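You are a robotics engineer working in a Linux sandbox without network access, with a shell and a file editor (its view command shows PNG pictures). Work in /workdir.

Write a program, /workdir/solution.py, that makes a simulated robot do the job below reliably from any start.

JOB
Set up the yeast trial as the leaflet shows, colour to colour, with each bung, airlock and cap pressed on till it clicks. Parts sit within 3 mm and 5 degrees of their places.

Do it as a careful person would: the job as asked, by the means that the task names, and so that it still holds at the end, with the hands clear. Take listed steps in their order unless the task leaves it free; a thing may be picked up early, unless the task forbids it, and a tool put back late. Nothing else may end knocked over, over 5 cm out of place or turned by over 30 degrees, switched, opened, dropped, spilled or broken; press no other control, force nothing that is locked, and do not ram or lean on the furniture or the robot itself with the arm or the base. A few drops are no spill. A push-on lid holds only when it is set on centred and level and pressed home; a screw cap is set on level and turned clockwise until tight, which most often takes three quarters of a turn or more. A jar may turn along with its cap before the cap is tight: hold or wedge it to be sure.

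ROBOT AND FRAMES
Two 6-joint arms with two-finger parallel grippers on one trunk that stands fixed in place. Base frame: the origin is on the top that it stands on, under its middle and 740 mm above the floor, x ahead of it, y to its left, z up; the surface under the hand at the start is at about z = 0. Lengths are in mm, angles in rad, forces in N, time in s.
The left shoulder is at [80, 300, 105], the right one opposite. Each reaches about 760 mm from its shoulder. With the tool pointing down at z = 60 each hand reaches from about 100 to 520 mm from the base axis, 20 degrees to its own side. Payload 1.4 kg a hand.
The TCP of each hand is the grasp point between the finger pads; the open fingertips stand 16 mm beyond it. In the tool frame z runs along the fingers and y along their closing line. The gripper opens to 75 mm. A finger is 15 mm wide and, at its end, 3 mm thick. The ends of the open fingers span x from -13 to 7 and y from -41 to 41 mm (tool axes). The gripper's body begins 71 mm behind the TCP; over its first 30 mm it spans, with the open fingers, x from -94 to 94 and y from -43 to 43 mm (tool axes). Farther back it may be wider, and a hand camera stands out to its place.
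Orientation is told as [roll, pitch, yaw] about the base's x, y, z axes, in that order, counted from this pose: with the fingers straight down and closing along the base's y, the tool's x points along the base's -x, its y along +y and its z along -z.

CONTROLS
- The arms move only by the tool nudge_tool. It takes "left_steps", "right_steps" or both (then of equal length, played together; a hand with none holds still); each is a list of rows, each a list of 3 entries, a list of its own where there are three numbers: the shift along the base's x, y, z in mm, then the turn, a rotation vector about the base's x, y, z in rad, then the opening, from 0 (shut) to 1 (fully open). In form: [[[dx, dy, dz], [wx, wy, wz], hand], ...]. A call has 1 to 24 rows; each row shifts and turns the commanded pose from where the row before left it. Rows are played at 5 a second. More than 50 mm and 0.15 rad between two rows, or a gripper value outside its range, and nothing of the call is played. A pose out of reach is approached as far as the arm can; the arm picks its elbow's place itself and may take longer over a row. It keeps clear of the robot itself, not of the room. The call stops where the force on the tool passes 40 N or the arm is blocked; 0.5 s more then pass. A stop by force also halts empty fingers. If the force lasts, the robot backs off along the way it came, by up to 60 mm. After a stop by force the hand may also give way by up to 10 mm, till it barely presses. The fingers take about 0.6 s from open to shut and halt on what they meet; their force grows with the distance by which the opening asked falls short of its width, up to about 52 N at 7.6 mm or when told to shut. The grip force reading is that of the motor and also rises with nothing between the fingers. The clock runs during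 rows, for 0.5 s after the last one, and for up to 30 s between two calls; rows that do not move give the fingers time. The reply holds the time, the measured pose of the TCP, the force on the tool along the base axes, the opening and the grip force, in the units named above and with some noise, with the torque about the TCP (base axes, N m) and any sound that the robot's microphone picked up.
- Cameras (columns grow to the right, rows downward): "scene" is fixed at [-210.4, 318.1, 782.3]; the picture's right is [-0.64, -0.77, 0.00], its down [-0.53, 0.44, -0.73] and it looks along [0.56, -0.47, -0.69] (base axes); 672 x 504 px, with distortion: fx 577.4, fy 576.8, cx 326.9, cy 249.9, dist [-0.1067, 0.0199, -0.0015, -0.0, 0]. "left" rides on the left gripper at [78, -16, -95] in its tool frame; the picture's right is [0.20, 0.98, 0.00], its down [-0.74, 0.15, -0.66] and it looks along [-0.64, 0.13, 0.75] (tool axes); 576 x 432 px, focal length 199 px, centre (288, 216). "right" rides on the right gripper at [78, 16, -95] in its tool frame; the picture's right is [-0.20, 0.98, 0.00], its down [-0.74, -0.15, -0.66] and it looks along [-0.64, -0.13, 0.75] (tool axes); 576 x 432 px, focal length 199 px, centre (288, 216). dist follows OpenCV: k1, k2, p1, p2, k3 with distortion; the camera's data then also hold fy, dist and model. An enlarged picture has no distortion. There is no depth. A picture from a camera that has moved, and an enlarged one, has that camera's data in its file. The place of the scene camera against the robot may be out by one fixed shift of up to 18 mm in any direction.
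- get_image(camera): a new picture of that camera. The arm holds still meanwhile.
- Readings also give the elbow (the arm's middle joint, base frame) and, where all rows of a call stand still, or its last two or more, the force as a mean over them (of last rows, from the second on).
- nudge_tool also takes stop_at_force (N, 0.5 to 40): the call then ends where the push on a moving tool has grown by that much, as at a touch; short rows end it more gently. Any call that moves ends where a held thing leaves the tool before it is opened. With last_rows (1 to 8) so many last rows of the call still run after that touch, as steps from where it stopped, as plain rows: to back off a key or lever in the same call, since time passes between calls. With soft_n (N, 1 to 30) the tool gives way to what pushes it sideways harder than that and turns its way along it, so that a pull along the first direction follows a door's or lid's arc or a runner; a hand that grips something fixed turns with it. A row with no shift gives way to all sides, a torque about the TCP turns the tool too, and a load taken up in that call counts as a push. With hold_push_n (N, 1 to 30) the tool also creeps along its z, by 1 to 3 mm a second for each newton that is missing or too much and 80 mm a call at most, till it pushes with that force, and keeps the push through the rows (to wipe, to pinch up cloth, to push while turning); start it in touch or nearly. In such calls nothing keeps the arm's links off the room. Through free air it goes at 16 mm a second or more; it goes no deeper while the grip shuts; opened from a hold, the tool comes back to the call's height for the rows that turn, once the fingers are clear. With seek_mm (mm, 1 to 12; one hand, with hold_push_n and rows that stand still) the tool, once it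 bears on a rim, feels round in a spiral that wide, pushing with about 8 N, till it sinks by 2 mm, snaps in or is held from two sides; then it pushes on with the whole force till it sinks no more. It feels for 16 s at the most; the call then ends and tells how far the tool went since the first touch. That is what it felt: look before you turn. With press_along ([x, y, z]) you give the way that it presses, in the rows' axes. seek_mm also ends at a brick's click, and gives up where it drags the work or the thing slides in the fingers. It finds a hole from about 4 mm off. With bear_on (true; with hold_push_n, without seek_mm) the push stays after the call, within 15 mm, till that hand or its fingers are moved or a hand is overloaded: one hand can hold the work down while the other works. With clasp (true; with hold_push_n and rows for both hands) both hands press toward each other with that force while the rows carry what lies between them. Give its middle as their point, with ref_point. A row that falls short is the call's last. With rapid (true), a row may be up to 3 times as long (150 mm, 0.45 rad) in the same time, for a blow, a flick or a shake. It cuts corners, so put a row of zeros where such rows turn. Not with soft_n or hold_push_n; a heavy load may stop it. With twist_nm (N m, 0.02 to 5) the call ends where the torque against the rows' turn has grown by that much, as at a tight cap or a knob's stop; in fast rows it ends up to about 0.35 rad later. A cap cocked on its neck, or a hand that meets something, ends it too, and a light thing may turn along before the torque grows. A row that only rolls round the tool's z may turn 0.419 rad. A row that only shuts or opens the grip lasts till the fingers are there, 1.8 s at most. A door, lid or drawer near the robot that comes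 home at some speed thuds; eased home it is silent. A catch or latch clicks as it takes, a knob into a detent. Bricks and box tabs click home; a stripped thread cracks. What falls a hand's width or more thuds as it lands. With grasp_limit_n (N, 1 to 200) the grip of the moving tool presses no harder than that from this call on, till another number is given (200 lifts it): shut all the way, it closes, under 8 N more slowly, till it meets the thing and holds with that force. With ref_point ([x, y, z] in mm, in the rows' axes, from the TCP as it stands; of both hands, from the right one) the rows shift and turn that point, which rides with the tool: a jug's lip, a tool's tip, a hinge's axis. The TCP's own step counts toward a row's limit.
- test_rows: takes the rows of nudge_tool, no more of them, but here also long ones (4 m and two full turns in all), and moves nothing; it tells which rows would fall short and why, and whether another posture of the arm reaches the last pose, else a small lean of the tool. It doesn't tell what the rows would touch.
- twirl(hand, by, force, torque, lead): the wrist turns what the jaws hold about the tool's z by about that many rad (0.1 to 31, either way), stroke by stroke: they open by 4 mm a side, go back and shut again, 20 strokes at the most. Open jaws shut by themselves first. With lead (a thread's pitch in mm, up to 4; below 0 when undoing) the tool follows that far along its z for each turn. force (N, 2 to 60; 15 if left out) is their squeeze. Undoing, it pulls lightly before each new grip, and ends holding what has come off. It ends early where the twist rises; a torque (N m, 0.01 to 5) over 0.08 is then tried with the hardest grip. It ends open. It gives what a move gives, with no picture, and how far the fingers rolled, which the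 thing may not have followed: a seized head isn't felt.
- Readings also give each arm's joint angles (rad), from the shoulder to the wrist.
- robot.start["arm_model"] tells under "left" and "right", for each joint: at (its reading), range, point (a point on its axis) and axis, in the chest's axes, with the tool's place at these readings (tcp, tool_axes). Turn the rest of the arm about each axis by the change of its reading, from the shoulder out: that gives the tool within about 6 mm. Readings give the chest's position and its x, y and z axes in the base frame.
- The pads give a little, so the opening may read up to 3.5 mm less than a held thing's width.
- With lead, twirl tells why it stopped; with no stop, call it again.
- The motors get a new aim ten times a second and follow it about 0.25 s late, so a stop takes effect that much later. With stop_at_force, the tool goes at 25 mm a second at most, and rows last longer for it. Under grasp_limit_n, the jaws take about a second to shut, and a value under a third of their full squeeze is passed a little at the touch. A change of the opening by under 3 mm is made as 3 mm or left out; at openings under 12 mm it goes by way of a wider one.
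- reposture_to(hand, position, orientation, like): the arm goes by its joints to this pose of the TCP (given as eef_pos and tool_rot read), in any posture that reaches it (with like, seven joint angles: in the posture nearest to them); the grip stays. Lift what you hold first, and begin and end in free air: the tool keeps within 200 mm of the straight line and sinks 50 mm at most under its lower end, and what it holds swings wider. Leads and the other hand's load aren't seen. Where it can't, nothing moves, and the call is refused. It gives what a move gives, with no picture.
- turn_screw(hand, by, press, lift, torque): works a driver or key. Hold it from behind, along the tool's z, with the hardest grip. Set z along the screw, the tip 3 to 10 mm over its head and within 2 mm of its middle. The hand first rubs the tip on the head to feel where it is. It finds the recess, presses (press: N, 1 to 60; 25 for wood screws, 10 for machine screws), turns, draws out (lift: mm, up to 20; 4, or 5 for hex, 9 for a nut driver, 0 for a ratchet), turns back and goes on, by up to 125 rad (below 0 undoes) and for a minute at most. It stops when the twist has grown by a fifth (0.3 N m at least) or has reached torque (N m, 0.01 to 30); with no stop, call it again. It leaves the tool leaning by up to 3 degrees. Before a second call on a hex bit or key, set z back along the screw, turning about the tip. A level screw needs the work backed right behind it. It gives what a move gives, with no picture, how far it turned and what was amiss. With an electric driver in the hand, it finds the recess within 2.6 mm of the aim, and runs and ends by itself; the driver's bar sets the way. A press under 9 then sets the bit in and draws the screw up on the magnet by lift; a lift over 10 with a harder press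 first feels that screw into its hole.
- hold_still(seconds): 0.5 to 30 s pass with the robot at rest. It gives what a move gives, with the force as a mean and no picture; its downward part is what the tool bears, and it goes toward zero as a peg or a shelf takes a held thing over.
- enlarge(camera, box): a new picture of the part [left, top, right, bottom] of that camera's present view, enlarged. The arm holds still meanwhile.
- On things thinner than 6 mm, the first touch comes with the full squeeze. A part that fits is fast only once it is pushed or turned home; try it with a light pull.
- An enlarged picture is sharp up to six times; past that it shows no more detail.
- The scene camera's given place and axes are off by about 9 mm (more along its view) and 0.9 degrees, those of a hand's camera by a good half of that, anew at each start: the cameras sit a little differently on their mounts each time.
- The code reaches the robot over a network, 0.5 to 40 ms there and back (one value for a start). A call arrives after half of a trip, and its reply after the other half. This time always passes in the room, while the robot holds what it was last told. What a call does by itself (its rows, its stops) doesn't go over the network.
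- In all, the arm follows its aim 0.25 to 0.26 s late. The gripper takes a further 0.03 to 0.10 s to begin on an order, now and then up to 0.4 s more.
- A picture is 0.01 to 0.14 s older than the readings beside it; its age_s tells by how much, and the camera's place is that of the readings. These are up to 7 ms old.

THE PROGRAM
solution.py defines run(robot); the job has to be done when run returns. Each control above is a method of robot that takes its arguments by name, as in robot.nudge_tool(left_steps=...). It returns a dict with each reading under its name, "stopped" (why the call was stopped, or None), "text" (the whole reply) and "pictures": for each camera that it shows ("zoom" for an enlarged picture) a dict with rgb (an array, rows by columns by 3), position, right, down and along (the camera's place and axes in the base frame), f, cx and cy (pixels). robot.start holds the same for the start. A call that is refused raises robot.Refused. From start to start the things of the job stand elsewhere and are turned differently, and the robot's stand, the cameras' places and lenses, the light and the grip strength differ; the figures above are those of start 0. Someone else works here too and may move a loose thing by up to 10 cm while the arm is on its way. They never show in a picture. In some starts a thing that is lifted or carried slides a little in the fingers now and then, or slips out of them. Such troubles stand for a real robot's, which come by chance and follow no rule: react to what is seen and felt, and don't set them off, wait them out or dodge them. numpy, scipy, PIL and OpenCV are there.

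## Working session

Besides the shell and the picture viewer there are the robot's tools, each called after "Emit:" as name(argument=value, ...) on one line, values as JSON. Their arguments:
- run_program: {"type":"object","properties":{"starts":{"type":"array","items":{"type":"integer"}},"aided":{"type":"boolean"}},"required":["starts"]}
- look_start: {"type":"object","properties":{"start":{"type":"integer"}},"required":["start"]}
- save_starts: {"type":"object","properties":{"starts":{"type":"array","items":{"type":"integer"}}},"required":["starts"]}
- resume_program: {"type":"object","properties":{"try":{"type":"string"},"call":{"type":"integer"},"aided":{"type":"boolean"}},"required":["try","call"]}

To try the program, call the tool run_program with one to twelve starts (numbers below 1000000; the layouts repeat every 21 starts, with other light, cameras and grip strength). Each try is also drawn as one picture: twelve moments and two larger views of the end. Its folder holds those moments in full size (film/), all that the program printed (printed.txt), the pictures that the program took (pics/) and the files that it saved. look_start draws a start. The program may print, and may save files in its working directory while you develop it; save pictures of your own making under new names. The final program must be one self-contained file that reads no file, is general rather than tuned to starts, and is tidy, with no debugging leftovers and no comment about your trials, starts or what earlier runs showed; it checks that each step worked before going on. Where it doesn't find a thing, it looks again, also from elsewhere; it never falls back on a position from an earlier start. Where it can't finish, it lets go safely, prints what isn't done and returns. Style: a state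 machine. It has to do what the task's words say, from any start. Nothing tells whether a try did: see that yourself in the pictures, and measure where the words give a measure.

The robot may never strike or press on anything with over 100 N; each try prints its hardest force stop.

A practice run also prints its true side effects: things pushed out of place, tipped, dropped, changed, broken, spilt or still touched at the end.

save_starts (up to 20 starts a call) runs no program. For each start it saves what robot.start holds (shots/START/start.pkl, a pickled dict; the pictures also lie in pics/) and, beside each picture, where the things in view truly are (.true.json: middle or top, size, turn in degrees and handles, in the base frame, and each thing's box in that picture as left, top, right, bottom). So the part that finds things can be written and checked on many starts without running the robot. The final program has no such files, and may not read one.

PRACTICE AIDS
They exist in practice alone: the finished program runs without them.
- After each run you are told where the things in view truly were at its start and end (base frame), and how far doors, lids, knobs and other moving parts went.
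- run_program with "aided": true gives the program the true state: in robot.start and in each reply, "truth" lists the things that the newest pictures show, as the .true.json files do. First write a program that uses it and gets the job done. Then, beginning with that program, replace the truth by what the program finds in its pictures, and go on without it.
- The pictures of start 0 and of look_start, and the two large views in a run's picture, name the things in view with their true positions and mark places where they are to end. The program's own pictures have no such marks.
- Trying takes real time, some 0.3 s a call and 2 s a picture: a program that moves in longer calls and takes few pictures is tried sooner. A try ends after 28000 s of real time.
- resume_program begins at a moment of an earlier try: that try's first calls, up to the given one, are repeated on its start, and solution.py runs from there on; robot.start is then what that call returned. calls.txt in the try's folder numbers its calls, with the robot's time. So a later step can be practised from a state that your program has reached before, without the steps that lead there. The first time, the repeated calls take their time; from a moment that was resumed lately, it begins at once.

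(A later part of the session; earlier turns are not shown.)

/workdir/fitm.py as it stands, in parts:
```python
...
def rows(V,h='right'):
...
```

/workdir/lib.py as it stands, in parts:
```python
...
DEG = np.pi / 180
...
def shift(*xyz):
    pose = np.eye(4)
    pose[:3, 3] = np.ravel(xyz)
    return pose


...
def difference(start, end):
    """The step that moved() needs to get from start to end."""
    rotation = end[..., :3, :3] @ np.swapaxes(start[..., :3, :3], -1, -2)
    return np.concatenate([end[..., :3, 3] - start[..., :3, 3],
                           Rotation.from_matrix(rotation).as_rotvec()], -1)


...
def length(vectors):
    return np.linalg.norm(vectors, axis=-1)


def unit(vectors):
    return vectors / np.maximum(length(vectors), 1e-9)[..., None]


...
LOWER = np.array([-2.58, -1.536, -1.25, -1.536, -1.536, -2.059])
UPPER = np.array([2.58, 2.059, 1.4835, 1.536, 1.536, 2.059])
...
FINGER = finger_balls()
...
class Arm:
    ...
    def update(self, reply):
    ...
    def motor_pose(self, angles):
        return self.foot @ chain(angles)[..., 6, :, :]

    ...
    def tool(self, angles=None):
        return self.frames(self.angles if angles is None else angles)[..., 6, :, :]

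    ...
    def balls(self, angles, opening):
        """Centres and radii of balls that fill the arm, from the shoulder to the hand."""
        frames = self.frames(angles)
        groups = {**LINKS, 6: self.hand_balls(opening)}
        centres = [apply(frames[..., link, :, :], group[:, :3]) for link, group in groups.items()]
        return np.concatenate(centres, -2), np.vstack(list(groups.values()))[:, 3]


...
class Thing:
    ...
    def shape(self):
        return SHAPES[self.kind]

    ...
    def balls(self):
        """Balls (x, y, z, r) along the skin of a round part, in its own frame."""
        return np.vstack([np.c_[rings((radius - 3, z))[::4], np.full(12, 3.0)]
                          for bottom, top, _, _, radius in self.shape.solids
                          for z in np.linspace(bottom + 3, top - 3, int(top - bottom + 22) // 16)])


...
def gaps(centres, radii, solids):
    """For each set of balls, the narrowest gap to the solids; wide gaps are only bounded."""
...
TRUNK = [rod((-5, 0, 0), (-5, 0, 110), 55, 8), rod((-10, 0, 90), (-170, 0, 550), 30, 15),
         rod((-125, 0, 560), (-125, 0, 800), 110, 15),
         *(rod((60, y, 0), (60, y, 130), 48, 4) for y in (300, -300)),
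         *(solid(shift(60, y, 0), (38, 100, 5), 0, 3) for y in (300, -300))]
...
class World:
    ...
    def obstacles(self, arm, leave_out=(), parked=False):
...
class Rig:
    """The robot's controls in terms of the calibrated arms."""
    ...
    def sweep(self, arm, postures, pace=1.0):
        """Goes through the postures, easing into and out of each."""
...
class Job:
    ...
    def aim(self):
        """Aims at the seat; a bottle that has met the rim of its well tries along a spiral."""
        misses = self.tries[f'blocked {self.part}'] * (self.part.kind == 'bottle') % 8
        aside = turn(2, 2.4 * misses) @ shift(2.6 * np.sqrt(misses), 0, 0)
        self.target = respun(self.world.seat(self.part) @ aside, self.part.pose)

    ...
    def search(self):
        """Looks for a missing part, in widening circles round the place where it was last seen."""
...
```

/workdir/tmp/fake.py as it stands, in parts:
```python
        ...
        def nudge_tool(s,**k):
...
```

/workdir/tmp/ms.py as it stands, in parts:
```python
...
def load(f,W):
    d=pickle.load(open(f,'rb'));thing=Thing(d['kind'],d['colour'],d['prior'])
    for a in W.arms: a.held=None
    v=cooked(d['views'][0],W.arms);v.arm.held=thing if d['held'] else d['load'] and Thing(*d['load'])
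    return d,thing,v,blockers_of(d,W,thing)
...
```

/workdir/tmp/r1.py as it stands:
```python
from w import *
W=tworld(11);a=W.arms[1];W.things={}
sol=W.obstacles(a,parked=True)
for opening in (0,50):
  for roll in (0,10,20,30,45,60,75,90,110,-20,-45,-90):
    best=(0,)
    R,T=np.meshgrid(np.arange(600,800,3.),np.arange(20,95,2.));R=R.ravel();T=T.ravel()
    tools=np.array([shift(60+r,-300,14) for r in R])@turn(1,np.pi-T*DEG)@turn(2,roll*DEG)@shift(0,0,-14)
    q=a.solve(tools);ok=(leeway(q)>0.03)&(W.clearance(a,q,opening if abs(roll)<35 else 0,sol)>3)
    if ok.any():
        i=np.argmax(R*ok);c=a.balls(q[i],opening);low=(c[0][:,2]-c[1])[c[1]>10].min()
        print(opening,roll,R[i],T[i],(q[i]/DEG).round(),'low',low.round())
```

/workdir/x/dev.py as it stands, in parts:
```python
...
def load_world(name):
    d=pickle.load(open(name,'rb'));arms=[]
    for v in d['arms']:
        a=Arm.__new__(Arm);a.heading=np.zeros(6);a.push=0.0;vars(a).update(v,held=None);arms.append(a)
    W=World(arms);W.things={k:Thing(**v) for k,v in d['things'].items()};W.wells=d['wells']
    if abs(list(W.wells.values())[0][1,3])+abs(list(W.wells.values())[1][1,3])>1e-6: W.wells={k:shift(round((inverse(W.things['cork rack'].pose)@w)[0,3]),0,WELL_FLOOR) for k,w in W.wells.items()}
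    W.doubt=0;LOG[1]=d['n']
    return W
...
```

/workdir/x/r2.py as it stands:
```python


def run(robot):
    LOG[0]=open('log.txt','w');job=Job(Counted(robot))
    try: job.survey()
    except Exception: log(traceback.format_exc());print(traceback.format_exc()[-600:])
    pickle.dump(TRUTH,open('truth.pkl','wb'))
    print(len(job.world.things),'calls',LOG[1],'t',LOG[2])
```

```bash
cd /workdir && for s in 161 162; do echo == $s; grep -B6 "missed\|STOP" runs/032_start$s/log.txt | cut -c1-210 | sed 's/T0://g; s/\.0,/,/g; s/  */ /g' | grep -v "CHOOSE\|RECOVER\|APPROACH\|GRIP\|^--" | head -24; done; grep -h "out of reach" -r runs/*/printed.txt | cut -c1-400 | sort | uniq -c | sort -rn | head
```

```text
== 161
[479 901s] measure yellow cap 0.74 1.0 1.0 [ 111.4 -436.6 8.9] lean 0.9 d [ 2. -3.3 1.2] [111, -434, 8.0] tilt 0 yaw -124.0
[481 903s] measure yellow cap 0.71 1.0 1.0 [ 112. -436.2 9.1] lean 0.8 d [0.6 0.4 0.2] [111, -434, 8.0] tilt 0 yaw -124.0
[485 908s] settle [ 5.3 -1.2 -19.5] [0.1 0.4 0.2] 3 [ 3.5 -1.1 -18.9 0.3 0.5 0.3]
[486 912s] grip 0.0 15.4 [-0.3 0.3 -0.1]
[486 912s] TROUBLE the fingers missed the yellow cap
[516 944s] measure yellow cap 0.7 1.0 1.0 [ 112.5 -432.3 7. ] lean 0.6 d [1.3 3.1 0. ] [111, -434, 8.0] tilt 0 yaw -124.0
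[518 946s] measure yellow cap 0.71 1.0 1.0 [ 111.6 -432.6 7.5] lean 0.5 d [-0.9 -0.4 0.5] [111, -434, 8.0] tilt 0 yaw -124.0
[522 949s] settle [-16.7 -19.9 -70.2] [ 4.6 -1.8 14.3] 3 [-16.7 -19.9 -70.2 4.6 -1.8 14.3]
[523 953s] grip 0.0 5.7 [-4.9 -2.7 4. ]
[523 953s] TROUBLE the fingers missed the yellow cap
[553 984s] measure yellow cap 0.71 1.0 1.0 [ 113.8 -435.2 8.4] lean 0.8 d [ 2. -2.1 2.3] [111, -434, 8.0] tilt 0 yaw -124.0
[555 985s] measure yellow cap 0.71 1.0 1.0 [ 113.7 -435.2 8.3] lean 0.8 d [-0.2 -0. -0.1] [111, -434, 8.0] tilt 0 yaw -124.0
[560 991s] settle [128.3 -64.7 -75.4] [-17.2 -31.7 -11.5] 3 [128.2 -64.7 -75.4 -17.2 -31.7 -11.5]
[561 995s] grip 0.0 0.1 [-0.2 -0.7 1.1]
[561 995s] TROUBLE the fingers missed the yellow cap
[561 995s] LET_GO yellow cap
[563 997s] SEARCH yellow cap
[564 1000s] STOP stopped in row 10 (right hand): the force on the tool passed its limit at 83 N (the readings are from after the stop); the commanded pose is now the measured one ['stops so far', 'stopped in ro
[582 1032s] measure yellow cap 0.71 1.0 1.0 [ 111.2 -435.7 9. ] lean 0.5 d [ 1.4 -3.4 1.9] [111, -434, 8.0] tilt 0 yaw -124.0
[584 1034s] measure yellow cap 0.71 1.0 1.0 [ 110.7 -435.7 8.9] lean 0.6 d [-0.5 -0.1 -0.1] [111, -434, 8.0] tilt 0 yaw -124.0
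[588 1037s] settle [ 0.1 -1.7 -25.5] [-0.7 0.3 0.5] 3 [ -0. -1.8 -25.4 -0.7 0.4 0.5]
[589 1041s] grip 0.0 4.1 [-0. -0.1 0.1]
[589 1041s] TROUBLE the fingers missed the yellow cap
[589 1041s] LET_GO yellow cap
== 162
[454 834s] measure yellow cap 0.76 1.0 1.0 [ 167.8 -323.3 7.6] lean 0.5 d [-0.4 2.5 -0.3] [170, -329, 8.0] tilt 0 yaw -2.0
[456 836s] measure yellow cap 0.76 1.0 1.0 [ 167.7 -323.5 7.8] lean 0.4 d [-0.1 -0.2 0.2] [170, -329, 8.0] tilt 0 yaw -2.0
[460 842s] settle [ -5.3 6.5 -52.9] [ 1.5 -1. 2.1] 3 [-32.2 28.7 -42. 5.8 5.6 4.3]
[461 847s] grip 0.0 14.6 [-0.1 0.1 -0. ]
[461 847s] TROUBLE the fingers missed the yellow cap
```

```bash
cd /workdir && cp -r m tmp/m_bak8 && cat x/r1.py build.py && cat > x/t1.py <<'E'
def run(robot):
    rig=Rig(robot);a=rig.arms[1];rng=np.random.default_rng(0);out=[]
    def test(Q):
        P=a.motor_pose(np.array(Q));prev=a.reading;rows=[]
        for p in P:
            d=difference(prev,p);rows.append([d[:3].tolist(),d[3:].tolist(),0.85]);prev=p
        try: r=robot.test_rows(right_steps=rows)
        except robot.Refused as e: return {'text':'REFUSED '+str(e)}
        return r
    for k,g in enumerate([(-52.2,-30.1,60.8,62.2,29.6,-90.5),(-35.7,-15.6,52.7,59.,0.4,21.6),(38.4,-20.,55.7,60.,-29.7,90.1),(-95,-36,62,59,30,-79),(0,-10,80,60,0,0),(100,20,20,40,0,0)]):
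        g=np.array(g)*DEG;mid=g.copy();mid[1:4]=np.array([-15,15,60])*DEG
        Q=[*np.linspace(a.angles,mid,5)[1:],*np.linspace(mid,g+0.1*(g-mid),21)[1:]]
        t=time.time();r=test(Q);print(k,round(time.time()-t,2),{x:y for x,y in r.items() if x not in('text',)} if k==0 else '',r['text'][:1500])
E
python3 build.py x/dev.py x/t1.py
```

```text
def run(robot):
    LOG[0]=open('log.txt','w');opts=open('/workdir/resume.txt').read().split() if robot.start['time_s']>0 else []
    job=resumed(robot,opts[0]) if opts else Job(Counted(robot))
    if len(opts)>1:
        choose=job.choose
        def limited():
            s=choose()
            return State.DONE if s is State.APPROACH and job.part.kind not in opts[1:] else s
        job.choose=limited
    try: job.run()
    except Exception: log(traceback.format_exc());print(traceback.format_exc()[-600:])
    pickle.dump(TRACE,open('trace.pkl','wb'))
    print('home',sum(p.home for p in job.world.parts()),'snaps',job.rig.snaps,'troubles',job.tries['troubles'],'calls',LOG[1],'t',LOG[2])
"""build.py [final] extra...  -> solution.py (or lib.py)"""
import sys,glob,re
args=sys.argv[1:]
src=''.join(open(f).read() for f in sorted(glob.glob('/workdir/m/[a-y]*_*.py')))
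open('/workdir/lib.py','w').write(src)
if args and args[0]=='final':
    src='\n'.join(l for l in src.split('\n') if not l.rstrip().endswith('# DEV')).rstrip()+'\n'
    open('/workdir/solution.py','w').write(src)
elif args:
    open('/workdir/solution.py','w').write(src+''.join(open(a).read() for a in args))
```

Emit:
run_program(starts=[0], aided=true)

```text
start 0: the program ran to its end; ended at 0 s after 6 calls; force stops 0; side effects: none; picture: runs/033_start0/film.png
truly, at the start (base frame, mm): red trial bottle middle [459.0, -103.0, 64.0], turned -155.0 degrees; yellow trial bottle middle [185.0, -106.0, 64.0], turned 137.0 degrees; blue trial bottle middle [488.0, 103.0, 64.0], turned 128.0 degrees; red bung middle [247.0, 100.0, 14.0], turned 168.0 degrees; red airlock middle [212.0, -272.0, 17.0], turned -2.0 degrees; red dust cap middle [480.0, -287.0, 8.0], turned -167.0 degrees; yellow bung middle [656.0, 113.0, 14.0], turned -74.0 degrees; yellow airlock middle [251.0, -398.0, 17.0], turned -98.0 degrees; yellow dust cap middle [516.0, -564.0, 8.0], turned 90.0 degrees; blue bung middle [485.0, 15.0, 14.0], turned -36.0 degrees; blue airlock middle [125.0, -527.0, 17.0], turned -154.0 degrees; airlock stand middle [450.0, -490.0, 14.0], turned -90.0 degrees; leaflet middle [657.0, -184.0, 133.0], turned -84.0 degrees
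truly, at the end (base frame, mm): red trial bottle middle [459.0, -103.0, 64.0], turned -155.0 degrees; yellow trial bottle middle [185.0, -106.0, 64.0], turned 137.0 degrees; blue trial bottle middle [488.0, 103.0, 64.0], turned 128.0 degrees; red bung middle [247.0, 100.0, 14.0], turned 168.0 degrees; red airlock middle [212.0, -272.0, 17.0], turned -2.0 degrees; red dust cap middle [480.0, -287.0, 8.0], turned -167.0 degrees; yellow bung middle [656.0, 113.0, 14.0], turned -74.0 degrees; yellow airlock middle [251.0, -398.0, 17.0], turned -98.0 degrees; yellow dust cap middle [516.0, -564.0, 8.0], turned 90.0 degrees; blue bung middle [485.0, 15.0, 14.0], turned -36.0 degrees; blue airlock middle [125.0, -527.0, 17.0], turned -154.0 degrees; airlock stand middle [450.0, -490.0, 14.0], turned -90.0 degrees; leaflet middle [657.0, -184.0, 133.0], turned -84.0 degrees
.0], 'yaw': 168.0, 'tilt': 0, 'foot_top_z': [0.0, 28.0]}, {'name': 'red airlock', 'centre': [212.0, -272.0, 17.0], 'size': [34.0, 34.0, 88.0], 'yaw': -2.0, 'tilt': 90, 'foot_top_z': [0.0, 34.0]}, {'name': 'red dust cap', 'centre': [480.0, -287.0, 8.0], 'size': [41.0, 41.0, 16.0], 'yaw': -167.0, 'tilt': 0, 'foot_top_z': [0.0, 16.0]}, {'name': 'yellow bung', 'centre': [656.0, 113.0, 14.0], 'size': [38.0, 38.0, 28.0], 'yaw': -74.0, 'tilt': 0, 'foot_top_z': [0.0, 28.0]}, {'name': 'yellow airlock', 'centre': [251.0, -398.0, 17.0], 'size': [34.0, 34.0, 88.0], 'yaw': -98.0, 'tilt': 90, 'foot_top_z': [0.0, 34.0]}, {'name': 'yellow dust cap', 'centre': [516.0, -564.0, 8.0], 'size': [41.0, 41.0, 16.0], 'yaw': 90.0, 'tilt': 0, 'foot_top_z': [0.0, 16.0]}, {'name': 'blue bung', 'centre': [485.0, 15.0, 14.0], 'size': [38.0, 38.0, 28.0], 'yaw': -36.0, 'tilt': 0, 'foot_top_z': [0.0, 28.0]}, {'name': 'blue airlock', 'centre':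 [125.0, -527.0, 17.0], 'size': [34.0, 34.0, 88.0], 'yaw': -154.0, 'tilt': 90, 'foot_top_z': [0.0, 34.0]}, {'name': 'airlock stand', 'centre': [450.0, -490.0, 14.0], 'size': [170.0, 50.0, 28.0], 'yaw': -90.0, 'tilt': 0, 'foot_top_z': [0.0, 28.0]}, {'name': 'leaflet', 'centre': [657.0, -184.0, 133.0], 'size': [420.0, 193.0, 265.0], 'yaw': -84.0, 'tilt': 0, 'foot_top_z': [0.0, 265.0]}], 'pictures': {}} right hand would fall short: row 22, 23, 24 (row 22: the arm would meet the robot's body; short by 9.0 mm and 0.017 rad; no clear posture reaches the last pose from here; it does with the tool turned by [0.035, 0.471, 0.227] rad about the base axes)
1 0.12  right hand would fall short: row 24 (row 24: the arm would meet the robot's body; short by 6.0 mm and 0.017 rad; no clear posture reaches the last pose from here; it does with the tool turned by [-0.14, 0.227, 0.035] rad about the base axes)
2 0.08  every row is in reach
3 0.17  right hand would fall short: row 21, 22, 23, 24 (row 21: the arm would meet the robot's body; short by 12.0 mm and 0.017 rad; no clear posture reaches the last pose from here)
4 0.22  right hand would fall short: row 13, 14, 15, 16, 17, 18, 19, 20, 21, 22, 23, 24 (row 13: the arm would meet the robot's body; short by 19.0 mm and 0.052 rad; no clear posture reaches the last pose from here)
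5 0.37  right hand would fall short: row 4, 5, 6, 7, 8, 9, 10, 11, 12, 13, 14, 15, 16, 17, 18, 19, 20, 21, 22, 23, 24 (row 4: the arm would meet the robot's body; short by 18.0 mm and 0.07 rad; no clear posture reaches the last pose from here)
```

```bash
cd /workdir && cat > x/t1.py <<'E'
import re
def run(robot):
    rig=Rig(robot);seed=int(abs(robot.start['left_eef_pos'][0]*1000+robot.start['right_ft_force'][0]*10));rng=np.random.default_rng(seed);out=[]
    for a in rig.arms: rig.sweep(a,[np.r_[a.angles[0],a.rest[1:]]]);rig.sweep(a,[a.rest])
    W=rig.world;W.doubt=0
    def test(a,Q):
        P=a.motor_pose(np.array(Q));prev=a.aim;rows=[]
        for p in P:
            d=difference(prev,p);rows.append([d[:3].tolist(),d[3:].tolist(),op/75]);prev=p
        try: return robot.test_rows(**{a.name+'_steps':rows})['text']
        except robot.Refused as e: return 'REFUSED '+str(e)
    t0=time.time();k=0
    while k<1500:
        a=rig.arms[k%2];op=float(rng.choice([40,63,75]))
        g=rng.uniform(LOWER+.05,UPPER-.05);g[0]=rng.uniform(-2.1,2.1)
        T=a.tool(g)
        if T[2,3]<0 or T[2,3]>450 or T[2,2]>0.2 or T[0,3]<-120: continue
        c,r=a.balls(g[None],op)
        if (c[0,:,2]-r).min()<-10: continue
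        room=min(gaps(c,r,TRUNK)[0],(length(c[0,10:,None]-c[0,None,:4])-r[10:,None]-60).min())
        if room>25 and rng.random()>0.02 or room<-45: continue
        mid=np.array([np.clip(g[0]*a.side,-1.0,2.0)*a.side,-.2,-.25,1.0,0,0]);m2=mid.copy();m2[4:]=g[4:]*.5
        Q=np.array([*np.linspace(a.angles,mid,4)[1:],*(m2+np.linspace(0,1,21)[:,None]**.6*(g-m2))])
        out.append((a.name,op,Q,test(a,Q)));k+=1
    pickle.dump(out,open('self.pkl','wb'));print(len(out),time.time()-t0)
E
python3 build.py x/dev.py x/t1.py
```

```text
(no output)
```

Emit:
run_program(starts=[0,1])

```text
start 0: the program ran to its end; ended at 33 s after 1504 calls; force stops 0; side effects: none; picture: runs/034_start0/film.png
truly, at the start (base frame, mm): red trial bottle middle [459.0, -103.0, 64.0], turned -155.0 degrees; yellow trial bottle middle [185.0, -106.0, 64.0], turned 137.0 degrees; blue trial bottle middle [488.0, 103.0, 64.0], turned 128.0 degrees; red bung middle [247.0, 100.0, 14.0], turned 168.0 degrees; red airlock middle [212.0, -272.0, 17.0], turned -2.0 degrees; red dust cap middle [480.0, -287.0, 8.0], turned -167.0 degrees; yellow bung middle [656.0, 113.0, 14.0], turned -74.0 degrees; yellow airlock middle [251.0, -398.0, 17.0], turned -98.0 degrees; yellow dust cap middle [516.0, -564.0, 8.0], turned 90.0 degrees; blue bung middle [485.0, 15.0, 14.0], turned -36.0 degrees; blue airlock middle [125.0, -527.0, 17.0], turned -154.0 degrees; airlock stand middle [450.0, -490.0, 14.0], turned -90.0 degrees; leaflet middle [657.0, -184.0, 133.0], turned -84.0 degrees
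truly, at the end (base frame, mm): red trial bottle middle [459.0, -103.0, 64.0], turned -155.0 degrees; yellow trial bottle middle [185.0, -106.0, 64.0], turned 137.0 degrees; blue trial bottle middle [488.0, 103.0, 64.0], turned 128.0 degrees; red bung middle [247.0, 100.0, 14.0], turned 168.0 degrees; red airlock middle [212.0, -272.0, 17.0], turned -2.0 degrees; red dust cap middle [480.0, -287.0, 8.0], turned -167.0 degrees; yellow bung middle [656.0, 113.0, 14.0], turned -74.0 degrees; yellow airlock middle [251.0, -398.0, 17.0], turned -98.0 degrees; yellow dust cap middle [516.0, -564.0, 8.0], turned 90.0 degrees; blue bung middle [485.0, 15.0, 14.0], turned -36.0 degrees; blue airlock middle [125.0, -527.0, 17.0], turned -154.0 degrees; blue dust cap middle [141.0, -388.0, 8.0], turned 52.0 degrees
1500 255.8156373500824

start 1: the program ran to its end; ended at 46 s after 1504 calls; force stops 0; side effects: none; picture: runs/034_start1/film.png
truly, at the start (base frame, mm): red trial bottle middle [516.0, 386.0, 64.0], turned -146.0 degrees; yellow trial bottle middle [497.0, 33.0, 64.0], turned -107.0 degrees; blue trial bottle middle [170.0, 42.0, 64.0], turned 61.0 degrees; red bung middle [423.0, 197.0, 14.0], turned -18.0 degrees; red airlock middle [379.0, -209.0, 17.0], turned -94.0 degrees; red dust cap middle [217.0, -69.0, 8.0], turned 32.0 degrees; yellow bung middle [320.0, 320.0, 14.0], turned 117.0 degrees; yellow airlock middle [226.0, -321.0, 17.0], turned 173.0 degrees; yellow dust cap middle [492.0, -137.0, 8.0], turned -133.0 degrees; blue bung middle [241.0, 343.0, 14.0], turned 56.0 degrees; blue airlock middle [372.0, -285.0, 17.0], turned -60.0 degrees; blue dust cap middle [578.0, -441.0, 8.0], turned -72.0 degrees;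 airlock stand middle [450.0, -290.0, 14.0], turned -90.0 degrees; leaflet middle [650.0, -23.0, 133.0], turned -90.0 degrees
truly, at the end (base frame, mm): red trial bottle middle [516.0, 386.0, 64.0], turned -146.0 degrees; yellow trial bottle middle [497.0, 33.0, 64.0], turned -107.0 degrees; red bung middle [423.0, 197.0, 14.0], turned -18.0 degrees; red airlock middle [379.0, -209.0, 17.0], turned -94.0 degrees; yellow bung middle [320.0, 320.0, 14.0], turned 117.0 degrees; yellow airlock middle [226.0, -321.0, 17.0], turned 173.0 degrees; yellow dust cap middle [492.0, -137.0, 8.0], turned -133.0 degrees; blue bung middle [241.0, 343.0, 14.0], turned 56.0 degrees; blue airlock middle [372.0, -285.0, 17.0], turned -60.0 degrees; blue dust cap middle [578.0, -441.0, 8.0], turned -72.0 degrees
1500 262.16186690330505
```

```bash
cd /workdir && cat > tmp/s1.py <<'E'
from r2 import *
import re
D=sum([pickle.load(open(f'runs/034_start{s}/self.pkl','rb')) for s in (0,1)],[])
C=Counter();S=[]
for name,op,Q,text in D:
    m=re.search(r'\(row (\d+): ([^;]*);',text)
    if not m: C[text[:40]]+=1;S.append((name,op,Q,24,None));continue
    C[m[2]]+=1;S.append((name,op,Q,int(m[1])-1,m[2]))
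W=load_world('runs/032_start157/state.pkl')
for a in W.arms: a.flaws=np.zeros(25);a.level=np.eye(4)
def feats(name,op,q):
    a=W.arms[name=='right'];c,r=a.balls(q[None],op);c=c[0]
    own=length(c[10:,None]-c[None,:4])-r[10:,None]-60
    G=np.array([[gaps(c[None,k:k+1],r[k:k+1],[s])[0] for s in TRUNK] for k in range(len(r))])
    return own.min(),G.min(),np.unravel_index(G.argmin(),G.shape)
if __name__=='__main__':
    print(C)
    for why in [k for k in C if 'row' not in k and 'REF' not in k]:
        R=[(n,op,Q[i],*feats(n,op,Q[i])) for n,op,Q,i,w in S if w==why][:400]
        v=np.array([min(x[3],x[4]) for x in R]);print(why,len(R),np.percentile(v,[0,10,50,75,90,97,100]))
        for x in sorted(R,key=lambda x:-min(x[3],x[4]))[:14]: print('   ',x[0],x[1],(x[2]/DEG).round(),round(x[3]),round(x[4]),int(x[5][0]),int(x[5][1]))
E
./py tmp/s1.py
```

```text
Counter({'every row is in reach': 2304, "the arm would meet the robot's body": 540, 'the arm would meet the other arm': 154, "the arm can't take that pose from this posture": 1, 'joint 1 at its end (1 is at the shoulder)': 1})
the arm would meet the other arm 154 [-24.5  -2.9  30.6  31.9  32.6  32.8  37.8]
    left 63.0 [-84.  -4.  12.   8. -28.  79.] 185 38 0 1
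    right 40.0 [85.  1. 14.  1. -1. 35.] 181 37 151 1
    right 40.0 [ 88.  -3.  19. -15.  19.   9.] 170 34 151 1
    left 75.0 [-84.  -1.   2.  20.   7. -91.] 192 33 0 1
    left 63.0 [-74.  28. -40.  59. -52. -22.] 123 33 0 3
    right 63.0 [ 85.  28. -26.   9. -29. -33.] 186 33 0 4
    left 40.0 [-85.  28. -11.  14.  52.  57.] 188 33 0 3
    right 75.0 [ 69.  61. -42. -25.  75.  94.] 148 33 0 4
    right 40.0 [79. 25. -2. -9.  9. 14.] 174 33 0 4
    right 75.0 [ 78.  24. -20.   7.   6.   7.] 184 33 0 4
    right 63.0 [ 74.  29. -21.   8.  30.  56.] 185 33 0 4
    right 63.0 [ 70.  29. -31.  12.  47. -27.] 187 33 0 4
    right 40.0 [ 71.  30. -26.   9.  45.  27.] 186 33 0 4
    left 40.0 [-78.  32. -25.  15. -14.  43.] 189 33 0 3
the arm would meet the robot's body 400 [-90.1 -26.5  -3.4   1.7  12.6  23.6  31.3]
    left 40.0 [67. -3. 40. 77. -7. 92.] 82 31 92 5
    right 40.0 [20. -1. 59. 61. 50. 84.] 79 31 101 4
    right 40.0 [-99.  -9.  40.  75.  18. -70.] 77 30 29 4
    right 75.0 [-51. -26.  60.  56. -24. -75.] 82 30 65 6
    left 75.0 [ 64. -11.  44.  69.   6. -41.] 60 30 31 3
    left 40.0 [-69. -21.  60.  66.  42.  46.] 33 29 126 3
    left 75.0 [-47.   7.  50.  64. -44. -21.] 29 28 47 5
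    left 40.0 [ 52. -10.  62.  56.  53.  44.] 28 29 107 5
    right 40.0 [ 89. -21.  60.  70.  48.  50.] 60 26 13 0
    left 40.0 [-61.  -2.  47.  61.  60. -47.] 89 26 151 3
    left 75.0 [ 75. -17.  57.  59.  34.  46.] 42 25 117 3
    left 40.0 [-104.  -32.   56.   71.  -27.  -63.] 65 25 140 3
    right 40.0 [-85.  -4.  50.  77.  26.  88.] 66 24 107 4
    left 40.0 [ 98. -26.  59.  70. -47. -76.] 66 23 137 3
the arm can't take that pose from this posture 1 [3.9 3.9 3.9 3.9 3.9 3.9 3.9]
    left 63.0 [ 62. -53.   3.  53. -56.  10.] 129 4 0 3
joint 1 at its end (1 is at the shoulder) 1 [26.4 26.4 26.4 26.4 26.4 26.4 26.4]
    right 63.0 [-106.  -32.  -34.   19.    5.   -2.] 191 26 0 4
```

```bash
cd /workdir && cat > tmp/s2.py <<'E'
from s1 import *
from scipy.optimize import minimize
X=[]
for n,op,Q,i,w in S:
    if w and 'meet' not in w: continue
    a=W.arms[n=='right']
    if w and i>0: X.append((n,op,Q[i],1,w))
    for j in range(max(i-2,3),i) if w else (23,): X.append((n,op,Q[j],0,w))
for a in W.arms: a.angles=a.rest
CC=np.array([W.arms[x[0]=='right'].balls(x[2][None],x[1])[0][0] for x in X]);RR=W.arms[0].balls(X[0][2][None],60)[1];Y=np.array([x[3] for x in X]);side=np.array([1 if x[0]=='left' else -1 for x in X])
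body=np.array(['other' not in (x[4] or '') for x in X])
pickle.dump((X,CC,RR,Y,side,body),open('tmp/self.pkl','wb'))
if __name__=='__main__':
    oth=np.array([gaps(CC[k:k+1],RR,W.obstacles(W.arms[X[k][0]=='right'],list(W.things.values()),True)[len(TRUNK):])[0] for k in range(len(X))])
    print('other arm: fails',np.percentile(oth[~body&(Y==1)],[0,10,50,90,100]),'passes',np.percentile(oth[Y==0],[0,1,10]))
    G=np.array([gaps(CC,RR,[s]) for s in TRUNK]).T
    own=(length(CC[:,10:,None]-CC[:,None,:4])-RR[10:,None]-60).min((1,2))
    G=np.c_[G,own];k=G.argmin(1);g=G.min(1)
    for j in range(G.shape[1]):
        f=(k==j)&(Y==1)&body;p=(k==j)&(Y==0)
        print(j,f.sum(),np.percentile(g[f],[0,10,50,90,100]) if f.any() else '',p.sum(),np.percentile(g[p],[0,2,10,50]) if p.any() else '')
    import matplotlib
E
./py tmp/s2.py 2>&1 | grep -v "^Trace\|File\|import\|Module"
```

```text
other arm: fails [-66.7 -38.8 -23.8  -3.4  15.4] passes [-61.8 -26.1  25.8]
0 32 [-39.6 -33.8 -20.5  11.4  26.2] 153 [-42.2 -33.2 -22.2  -6.4]
1 135 [-37.7 -30.  -21.6 -10.7  -1.8] 553 [-29.6 -22.6 -16.    1.1]
2 10 [-90.1 -89.  -67.3 -19.4   0.3] 65 [-84.7 -76.1 -62.1 -13.9]
3 146 [-22.5  -8.   -1.1  12.6  30.1] 1364 [-18.   -3.4  -3.1   3.8]
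4 123 [-18.2  -6.7  -0.1  16.1  30.9] 1283 [-14.   -3.4  -3.2   3.7]
5 7 [-2.7  4.3 13.9 29.7 31.3] 20 [ 7.7  9.1 15.4 30. ]
6 3 [30.1 30.2 30.3 32.5 33.1] 15 [ 4.5 10.1 26.8 30.5]
7 84 [-31.2 -25.4  -8.7   9.1  28.4] 239 [-29.2 -24.4 -17.    0.1]
```

```bash
cd /workdir && cat > tmp/s3.py <<'E'
from r2 import *
from scipy.optimize import minimize
X,CC,RR,Y,side,body=pickle.load(open('tmp/self.pkl','rb'))
keep=body|(Y==0);CC=CC[keep].copy();Y=Y[keep];side=side[keep];X=[x for x,k in zip(X,keep) if k]
nf=len(FINGER);grp=np.r_[[0]*3,[1]*7,[2]*4,[3]*2*nf,[4]*20,[5]*4,[6],[7]*5];assert len(grp)==len(RR)
CC[...,1]*=side[:,None]
def seg(c,a,b):
    d=b-a;t=np.clip(((c-a)*d).sum(-1)/(d*d).sum(-1),0,1);return length(c-a-t[...,None]*d)
def cyl(c,x,y,r,top):
    h=np.hypot(c[...,0]-x,c[...,1]-y)-r;z=c[...,2]-top
    return np.hypot(h.clip(0),z.clip(0))+np.minimum(np.maximum(h,z),0)
def parts(p):
    pad=np.r_[0,p[0:7]][grp]+RR
    H=grp>=2;c=CC[:,H];ph=pad[H]
    foot=(cyl(c,p[7],300,p[8],p[9])-ph).min(1)
    d=np.abs(c-(60,300,0))-(p[10],p[11],p[12]);plate=(length(d.clip(0))+d.max(-1).clip(None,0)-ph).min(1)
    u=CC[:,2]-CC[:,0];u=unit(u);a=CC[:,0]-115*u
    upper=(seg(c,a[:,None],(a+264*u)[:,None])-p[13]-ph).min(1)
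    base=(cyl(CC,p[14],0,p[15],p[16])-pad).min(1)
    col=(seg(CC,np.array([p[17],0,90]),np.array([p[18],0,550]))-p[19]-pad).min(1)
    head=(cyl(CC*(1,1,-1),p[20],0,p[21],-p[22])-pad).min(1)
    return np.c_[foot,plate,upper,base,col,head]
p0=np.array([0,0,0,0,0,0,0, 60,55,130, 45,105,10, 45, -5,55,110, -10,-170,30, -125,110,560.])
sp=np.array([5]*7+[10,20,20,20,20,10,20,10,20,30,15,20,20,30,40,50.])
def loss(z):
    g=parts(p0+z*sp).min(1);return np.minimum(np.logaddexp(0,(2*Y-1)*g/2.5),5).sum()+(z*z).sum()
near=parts(p0).min(1)<45;print(len(Y),near.sum(),(Y[~near]==1).sum());CC=CC[near];Y=Y[near];X=[x for x,k in zip(X,near) if k]
z=minimize(loss,np.zeros(len(p0)),method='L-BFGS-B',options=dict(maxiter=60,eps=1e-3)).x;p=p0+z*sp;print(p.round(),loss(z))
G=parts(p);k=G.argmin(1);g=G.min(1)
for j in range(6):
    f=(k==j)&(Y==1);q=(k==j)&(Y==0)
    print(j,f.sum(),np.percentile(g[f],[0,10,50,90,97,100]) if f.any() else '',q.sum(),np.percentile(g[q],[0,2,10,50]) if q.any() else '')
E
time ./py tmp/s3.py
```

```text
4232 2324 1
[   9.   -7.    3.    6.   -2.   -1.   -9.   54.   63.  100.   46.  105.   17.   46.   -9.   39.   92.   -4. -166.   22. -145.   62.  625.] 929.0373976037665
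0 61 [-25.1 -13.2  -4.9  15.1  27.7  32.4] 97 [-18.6  -6.9  -1.3   8.6]
1 25 [-11.9  -2.5  18.2  30.4  32.2  32.4] 43 [-3.7 -0.7  4.4 28. ]
2 281 [-16.7 -10.1  -2.2   6.7  14.3  33.8] 931 [-13.1  -4.6   1.3  13.7]
3 16 [-6.8 -3.8 -1.3 34.2 52.6 58.1] 121 [-0.5  0.3  4.8 25.7]
4 152 [-22.5 -11.   -2.    8.3  12.4  55.1] 575 [-18.1  -5.6   1.5  16.4]
5 4 [-9.2 -7.  -1.4  1.3  2.   2.3] 18 [ 0.3  0.7  1.7 36. ]
real	7m6.760s
user	6m20.306s
sys	0m37.553s
```

```bash
cd /workdir && cat > tmp/s4.py <<'E'
exec(open('tmp/s3.py').read().split('def loss')[0])
p=np.array([9,-7,3,6,-2,-1,-9,54,63,100,46,105,17,46,-9,39,92,-4,-166,22,-145,62,625.])
G=parts(p);g=G.min(1);W=load_world('runs/032_start157/state.pkl')
for a in W.arms: a.flaws=np.zeros(25);a.level=np.eye(4)
for k in sorted(np.nonzero(Y==1)[0],key=lambda k:-g[k])[:45]:
    a=W.arms[X[k][0]=='right'];T=a.tool(X[k][2]);low=(CC[k,:,2]-RR).min()
    print(X[k][0][0],int(X[k][1]),(X[k][2]/DEG).round().astype(int),G[k].round().astype(int),T[:3,3].round().astype(int),int(low))
E
time ./py tmp/s4.py
```

```text
r 63 [ 78  44 -22  38  54 -19] [335 296 221 113 111 299] [ 45 224  80] 50
r 75 [78 22 20 -8 36  3] [283 244 198  58  74 279] [ 66 195  75] 42
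l 75 [-80  74 -55  -4  31 -59] [467 444 200  59  55 398] [ 243 -427   75] 32
r 75 [80 30  1 17 38 24] [299 277 213  46  53 271] [ 28 207  88] 48
l 40 [-58 -45  74  33 -53 -35] [ 35  43  34  56  73 402] [ -2 121  74] 45
r 40 [-65  -7  50  55 -72  49] [ 34  33  39 261 244 325] [ -10 -502   91] 40
r 75 [-111  -69   73   32   67  -49] [ 33  33  36 113 111 381] [ 141 -483  121] 40
l 63 [ 64 -39  62  56  80 -67] [ 40  32  46 194 102 286] [-31 472 127] 39
r 40 [-99  -9  40  75  18 -70] [ 45  32  41 258 239 323] [  50 -438   59] 34
r 63 [-21 -11  63  72 -70 -39] [ 32  35  32 254 235 319] [  77 -484  140] 54
l 75 [ 76  -4  48  72 -70  87] [ 32  29  39 267 259 335] [231 403  85] 36
l 40 [-61  -2  47  61  60 -47] [ 27  41  28 145 154 310] [242 234  66] 38
l 75 [-89 -11  42  72  -6  79] [ 39  26  33  26  41 295] [ 88 150  53] 27
l 63 [-92 -14  53  73  57 -86] [ 32  24  28  51  48 312] [172 191  68] 31
r 75 [108 -41  70  36 -20 -76] [ 49  24  47  31  47 387] [ 101 -105   41] 6
r 40 [20 -1 59 61 50 84] [ 23  23  29 107 122 335] [ 122 -113   66] 12
l 75 [ 64 -11  44  69   6 -41] [ 28  23  25 253 224 312] [126 405  51] 26
l 63 [103 -61  79   6  32  11] [ 23  23  40 121  98 359] [-83 488  91] 28
r 75 [-51 -26  60  56 -24 -75] [ 24  23  26 227 162 286] [  60 -468   47] 26
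r 40 [-55 -18  54  63 -32 -29] [ 24  31  22 240 191 295] [  34 -445   64] 40
l 63 [-82 -57  76  33 -28 -70] [ 37  32  22  51  68 424] [-33 125  56] 20
r 40 [ 77 -37  68  14  16   9] [ 33  41  40  22  42 390] [ 62 -58  48] 26
l 63 [-98 -66  77  32  15 -79] [ 40  27  20  28  49 402] [33 98 49] 13
l 40 [67 -3 40 77 -7 92] [ 50  20  52 268 262 337] [ 94 438  44] 20
r 40 [-26 -43  70  57 -66 110] [ 25  39  19 213 146 305] [ 109 -474   63] 23
r 40 [ 91  -4  55 -12 -65  56] [178 168 156  18  34 293] [190  28  84] 21
l 40 [ 42 -65  76  20  54 -11] [ 18  21  28 128  77 334] [ 95 505  98] 28
l 63 [-24  -5  61  30 -79  36] [ 22  18  39 104 117 331] [143  91  66] 23
r 63 [29 -6 67 59 76 52] [ 39  18  33  79  93 332] [  67 -103  126] 38
r 75 [-78 -11  54  75 -50 -34] [ 18  36  20 253 224 314] [ -62 -409  115] 56
l 75 [-44 -10  74  39 -82 -88] [ 30  18  23  38  51 337] [ 29  93 120] 25
l 75 [-47   7  50  64 -44 -21] [ 30  16  34  58  77 326] [ 41 134  58] 4
r 75 [-82 -65  -8  65 -72   0] [246 328 133  71  16 145] [-107 -248  444] 111
r 63 [ 65 -16  60  52  53  10] [ 37  32  16  41  54 329] [ -20 -147   69] 31
r 63 [ 58 -25  55  65  78 -76] [ 15  43  19  39  52 340] [  -3 -112  121] 50
l 75 [ 50 -11  61  45  45  25] [ 32  15  16 253 226 313] [ 35 474  42] 5
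l 40 [-69 -21  60  66  42  46] [ 20  36  15 121 132 338] [214 275  83] 48
r 40 [ 4  0 63 57 50 28] [ 15  16  17 140 156 341] [ 115 -155   55] 0
r 63 [ 63 -41  57  60   4  74] [ 15  25  15  97 111 373] [  76 -147   62] 37
l 40 [ 52 -10  62  56  53  44] [ 30  15  34 254 228 315] [ -1 468  76] 22
r 75 [ 77 -16  58  47  29  22] [ 40  14  37  16  30 324] [  -4 -146   30] -3
r 75 [-81 -55 -48 -56  22 -47] [411 456 160 114  14  62] [ 10 222 596] 128
l 63 [ 82 -56 -54 -60 -64 -31] [407 447 157 112  14 139] [ 158 -172  524] 128
r 40 [  8  -5  53  75  45 -87] [ 16  21  13 180 198 331] [ 132 -201   42] 16
l 75 [ 85 -66 -29 -24 -53  53] [414 458 185  68  13  93] [139 -84 642] 110
real	0m0.837s
user	0m0.629s
sys	0m0.174s
```

```bash
cd /workdir && cat > x/t1.py <<'E'
def run(robot):
    rig=Rig(robot);a=rig.arms[1]
    rig.sweep(a,[np.r_[a.angles[0],a.rest[1:]]])
    g=np.array((0,-10,80,60,0,0))*DEG;mid=np.array([0,-15,15,60,0,0])*DEG
    g=np.array((0,-10,80,30,0,0))*DEG+np.array([0,-25,0,30,0,0])*DEG
    rig.sweep(a,[mid])
    def go(P,tag):
        rows=[];prev=a.aim
        for p in P:
            d=difference(prev,p);rows.append([d[:3].tolist(),d[3:].tolist(),1]);prev=p
        T=robot.test_rows(right_steps=rows)['text']
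        r=robot.nudge_tool(right_steps=rows);a.update(r);a.aim=P[-1]
        e=[round(float(length(difference(p,a.reading)[:3]))) for p in P]
        print(tag,'TEST',T[:150],'\n  ',[l[:300] for l in r['text'].split('\n') if not l.startswith(('left','right_','chest','time'))],r['stopped'],r['time_s'],'\n   pos',a.reading[:3,3],'aim',a.aim[:3,3],e)
    go(a.motor_pose(np.linspace(mid,g,25)[1:]),'in')
    go([a.aim]*2,'zero')
    go([shift(10*k,0,0)@a.aim for k in (1,2)],'out20')
    go([shift(10*k,0,0)@a.aim for k in (1,2,3,4)],'out40')
    go([shift(10*k,0,0)@a.aim for k in (1,2,3,4)],'out40')
    go([shift(-10*k,0,0)@a.aim for k in range(1,14)],'in130')
    go([shift(10*k,0,0)@a.aim for k in (1,2,3,4)],'out40')
E
python3 build.py x/dev.py x/t1.py
```

```text
(no output)
```

Emit:
run_program(starts=[3], aided=true)

```text
start 3: the program ran to its end; ended at 17 s after 16 calls; force stops 0; side effects: none; picture: runs/035_start3/film.png
truly, at the start (base frame, mm): red trial bottle middle [417.0, 229.0, 64.0], turned 53.0 degrees; yellow trial bottle middle [455.0, 90.0, 64.0], turned -70.0 degrees; blue trial bottle middle [488.0, -45.0, 64.0], turned -136.0 degrees; red bung middle [379.0, 82.0, 14.0], turned -85.0 degrees; red airlock middle [326.0, -544.0, 17.0], turned -5.0 degrees; yellow bung middle [279.0, 16.0, 14.0], turned 68.0 degrees; yellow airlock middle [239.0, -278.0, 17.0], turned -39.0 degrees; yellow dust cap middle [263.0, -128.0, 8.0], turned 2.0 degrees; blue bung middle [267.0, 104.0, 14.0], turned 108.0 degrees; blue airlock middle [457.0, -283.0, 17.0], turned 110.0 degrees; blue dust cap middle [501.0, -165.0, 8.0], turned -131.0 degrees; airlock stand middle [450.0, -490.0, 14.0], turned -90.0 degrees; leaflet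 middle [658.0, -305.0, 133.0], turned -87.0 degrees
truly, at the end (base frame, mm): red trial bottle middle [417.0, 229.0, 64.0], turned 53.0 degrees; yellow trial bottle middle [455.0, 90.0, 64.0], turned -70.0 degrees; blue trial bottle middle [488.0, -45.0, 64.0], turned -136.0 degrees; red bung middle [379.0, 82.0, 14.0], turned -85.0 degrees; red airlock middle [326.0, -544.0, 17.0], turned -5.0 degrees; red dust cap middle [320.0, -609.0, 8.0], turned -32.0 degrees; yellow bung middle [279.0, 16.0, 14.0], turned 68.0 degrees; yellow airlock middle [239.0, -278.0, 17.0], turned -39.0 degrees; yellow dust cap middle [263.0, -128.0, 8.0], turned 2.0 degrees; blue bung middle [267.0, 104.0, 14.0], turned 108.0 degrees; blue airlock middle [457.0, -283.0, 17.0], turned 110.0 degrees; blue dust cap middle [501.0, -165.0, 8.0], turned -131.0 degrees; airlock stand middle [450.0, -490.0, 14.0], turned -90.0 degrees; leaflet middle [658.0, -305.0, 133.0], turned -87.0 degrees
in TEST right hand would fall short: row 12, 13, 14, 15, 16, 17, 18, 19, 20, 21, 22, 23, 24 (row 12: the arm would meet the robot's body; short by 16.0 mm and 
   ["right hand out of reach, approached as far as the arm can: row 12 (row 12: the arm would meet the robot's body; short by 15.0 mm and 0.035 rad)", "right joints allow a turn about the tool's z of: [2.094, 0.0]"] None 8.0 
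   pos [ 221.2 -299.2   73. ] aim [  39.6 -300.   -30.2] [151, 136, 121, 106, 90, 75, 59, 44, 28, 12, 4, 19, 35, 51, 67, 83, 98, 114, 130, 146, 162, 178, 193, 209]
zero TEST every row is in reach 
   ["right joints allow a turn about the tool's z of: [2.094, 0.0]"] None 8.9 
   pos [ 221.  -299.3   72.9] aim [  39.6 -300.   -30.2] [209, 209]
out20 TEST every row is in reach 
   ["right joints allow a turn about the tool's z of: [2.269, -2.269]"] None 9.8 
   pos [ 236.7 -299.2   72.9] aim [  59.6 -300.   -30.2] [214, 205]
out40 TEST every row is in reach 
   ["right joints allow a turn about the tool's z of: [2.269, -2.269]"] None 11.2 
   pos [ 275.7 -298.8   71.6] aim [  99.6 -300.   -30.2] [230, 221, 212, 203]
out40 TEST every row is in reach 
   ["right joints allow a turn about the tool's z of: [2.094, -2.094]"] None 12.5 
   pos [ 317.6 -298.6   70.6] aim [ 139.6 -300.   -30.2] [231, 222, 213, 205]
in130 TEST right hand would fall short: row 11, 12, 13 (row 11: the arm would meet the robot's body; short by 10.0 mm and 0.0 rad; no clear posture reaches the l 
   ["right hand out of reach, approached as far as the arm can: row 11 (row 11: the arm would meet the robot's body; short by 10.0 mm and 0.0 rad)", "right joints allow a turn about the tool's z of: [2.094, 0.0]"] None 15.2 
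   pos [ 224.1 -300.1   73. ] aim [   9.6 -300.   -30.2] [140, 147, 154, 162, 170, 178, 186, 194, 203, 211, 220, 229, 238]
out40 TEST every row is in reach 
   ["right joints allow a turn about the tool's z of: [2.269, -2.269]"] None 16.6 
   pos [ 258.3 -299.1   72.8] aim [  49.6 -300.   -30.2] [260, 251, 242, 233]
```

```bash
cd /workdir && cat runs/035_start3/printed.txt
```

```text
in TEST right hand would fall short: row 12, 13, 14, 15, 16, 17, 18, 19, 20, 21, 22, 23, 24 (row 12: the arm would meet the robot's body; short by 16.0 mm and 
   ["right hand out of reach, approached as far as the arm can: row 12 (row 12: the arm would meet the robot's body; short by 15.0 mm and 0.035 rad)", "right joints allow a turn about the tool's z of: [2.094, 0.0]"] None 8.0 
   pos [ 221.2 -299.2   73. ] aim [  39.6 -300.   -30.2] [151, 136, 121, 106, 90, 75, 59, 44, 28, 12, 4, 19, 35, 51, 67, 83, 98, 114, 130, 146, 162, 178, 193, 209]
zero TEST every row is in reach 
   ["right joints allow a turn about the tool's z of: [2.094, 0.0]"] None 8.9 
   pos [ 221.  -299.3   72.9] aim [  39.6 -300.   -30.2] [209, 209]
out20 TEST every row is in reach 
   ["right joints allow a turn about the tool's z of: [2.269, -2.269]"] None 9.8 
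   pos [ 236.7 -299.2   72.9] aim [  59.6 -300.   -30.2] [214, 205]
out40 TEST every row is in reach 
   ["right joints allow a turn about the tool's z of: [2.269, -2.269]"] None 11.2 
   pos [ 275.7 -298.8   71.6] aim [  99.6 -300.   -30.2] [230, 221, 212, 203]
out40 TEST every row is in reach 
   ["right joints allow a turn about the tool's z of: [2.094, -2.094]"] None 12.5 
   pos [ 317.6 -298.6   70.6] aim [ 139.6 -300.   -30.2] [231, 222, 213, 205]
in130 TEST right hand would fall short: row 11, 12, 13 (row 11: the arm would meet the robot's body; short by 10.0 mm and 0.0 rad; no clear posture reaches the l 
   ["right hand out of reach, approached as far as the arm can: row 11 (row 11: the arm would meet the robot's body; short by 10.0 mm and 0.0 rad)", "right joints allow a turn about the tool's z of: [2.094, 0.0]"] None 15.2 
   pos [ 224.1 -300.1   73. ] aim [   9.6 -300.   -30.2] [140, 147, 154, 162, 170, 178, 186, 194, 203, 211, 220, 229, 238]
out40 TEST every row is in reach 
   ["right joints allow a turn about the tool's z of: [2.269, -2.269]"] None 16.6 
   pos [ 258.3 -299.1   72.8] aim [  49.6 -300.   -30.2] [260, 251, 242, 233]
```

```bash
cd /workdir && grep -n "yellow bung\|TROUBLE\|STOP\|SOUND.*thud" runs/032_start152/log.txt | cut -c1-220 | sed 's/T0://g; s/\.0,/,/g; s/  */ /g' | grep -v "CHOOSE\|RECOVER" | tail -42; cat runs/032_start152/printed.txt; ls runs/032_start152/state*.pkl | tr '\n' ' ' | sed 's/runs.032_start152.//g'
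```

```text
28:[107 267s] yellow bung [522.1 195.6 14. ] lean 0.0 [532, 193, 14.0] tilt 0 yaw 109.0
94:[161 384s] STOP stopped in row 5 (right hand): the held thing left the tool; the commanded pose is now the measured one ['stopped in row 5 (right hand)']
95:[161 384s] TROUBLE the blue bottle did not come away
242:[294 586s] move yellow bung left seat 4.96 w 38 h 28.43 tilt 50.0 [-20.1 21.8 22.1 0.6 26.6 -28.2] [ 358.1 -198.7]
243:[294 586s] APPROACH yellow bung
244:[298 598s] measure yellow bung 0.96 1.0 1.0 [522.8 194.9 14.4] lean 0.1 d [ 0.7 -0.7 0.4] [532, 193, 14.0] tilt 0 yaw 109.0
245:[300 599s] measure yellow bung 0.97 1.0 1.0 [522.6 194.4 13.6] lean 0.2 d [-0.2 -0.6 -0.7] [532, 193, 14.0] tilt 0 yaw 109.0
246:[300 599s] GRIP yellow bung
249:[303 606s] LIFT yellow bung
250:[305 607s] measure yellow bung 0.93 1.0 0.71 [505. 191. 61.5] lean 0.2 d [-0.8 1. 0. ] [515, 189, 61.0] tilt 0 yaw 109.0
251:[305 607s] CARRY yellow bung
253:[306 607s] SOUND heard: thud
254:[306 614s] STOP stopped in row 20 (left hand): the held thing left the tool; the commanded pose is now the measured one ['heard', 'stopped in row 20 (left hand)']
255:[306 614s] TROUBLE the left arm was stopped on its way
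257:[306 614s] LET_GO yellow bung
259:[308 616s] SEARCH yellow bung
262:[323 651s] found yellow bung [713.6 141.7 17.9] lean 57.2 [727, 140, 16.0] tilt 63 yaw 102.0
264:[323 651s] move yellow bung left seat 12.94 w 38 h 20.26 tilt 100.0 [-16.2 68.4 -58.2 27.9 3.5 22.8] [ 358.1 -198.7]
265:[323 651s] APPROACH yellow bung
266:[329 669s] measure yellow bung 0.94 1.0 1.0 [719.8 144.3 14.9] lean 62.5 d [ 4.7 1.9 -1.9] [727, 140, 16.0] tilt 63 yaw 102.0
267:[329 669s] TROUBLE the left arm cannot reach there
269:[329 669s] LET_GO yellow bung
274:[336 688s] TROUBLE the yellow cap is not where it was
279:[340 693s] STOP stopped in row 2 (right hand): the force on the tool passed its limit at 40 N (the readings are from after the stop); the commanded pose is now the measured one ['stops so far', 'stopped in row 2 (rig
463:[527 1022s] SOUND heard: thud
464:[527 1029s] STOP stopped in row 24 (right hand): the held thing left the tool; the commanded pose is now the measured one ['heard', 'stops so far', 'stopped in row 24 (right hand)']
465:[527 1029s] TROUBLE the right arm was stopped on its way
467:[528 1030s] TROUBLE the blue cap is not between the fingers
LIFT: the blue bottle did not come away
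CARRY: the left arm was stopped on its way
APPROACH: the left arm cannot reach there
APPROACH: the yellow cap is not where it was
CARRY: the right arm was stopped on its way
RECOVER: the blue cap is not between the fingers
Not in place: yellow bung, yellow airlock, yellow cap
home 9 snaps 6 troubles 6 calls 610 t 1153.1
state.pkl state107.pkl state130.pkl state152.pkl state163.pkl state170.pkl state184.pkl state206.pkl state227.pkl state260.pkl state294.pkl state308.pkl state323.pkl state331.pkl state339.pkl state344.pkl state363.pkl state384.pkl state400.pkl state416.pkl state434.pkl state450.pkl state485.pkl state515.pkl state529.pkl state537.pkl state576.pkl state609.pkl 
```

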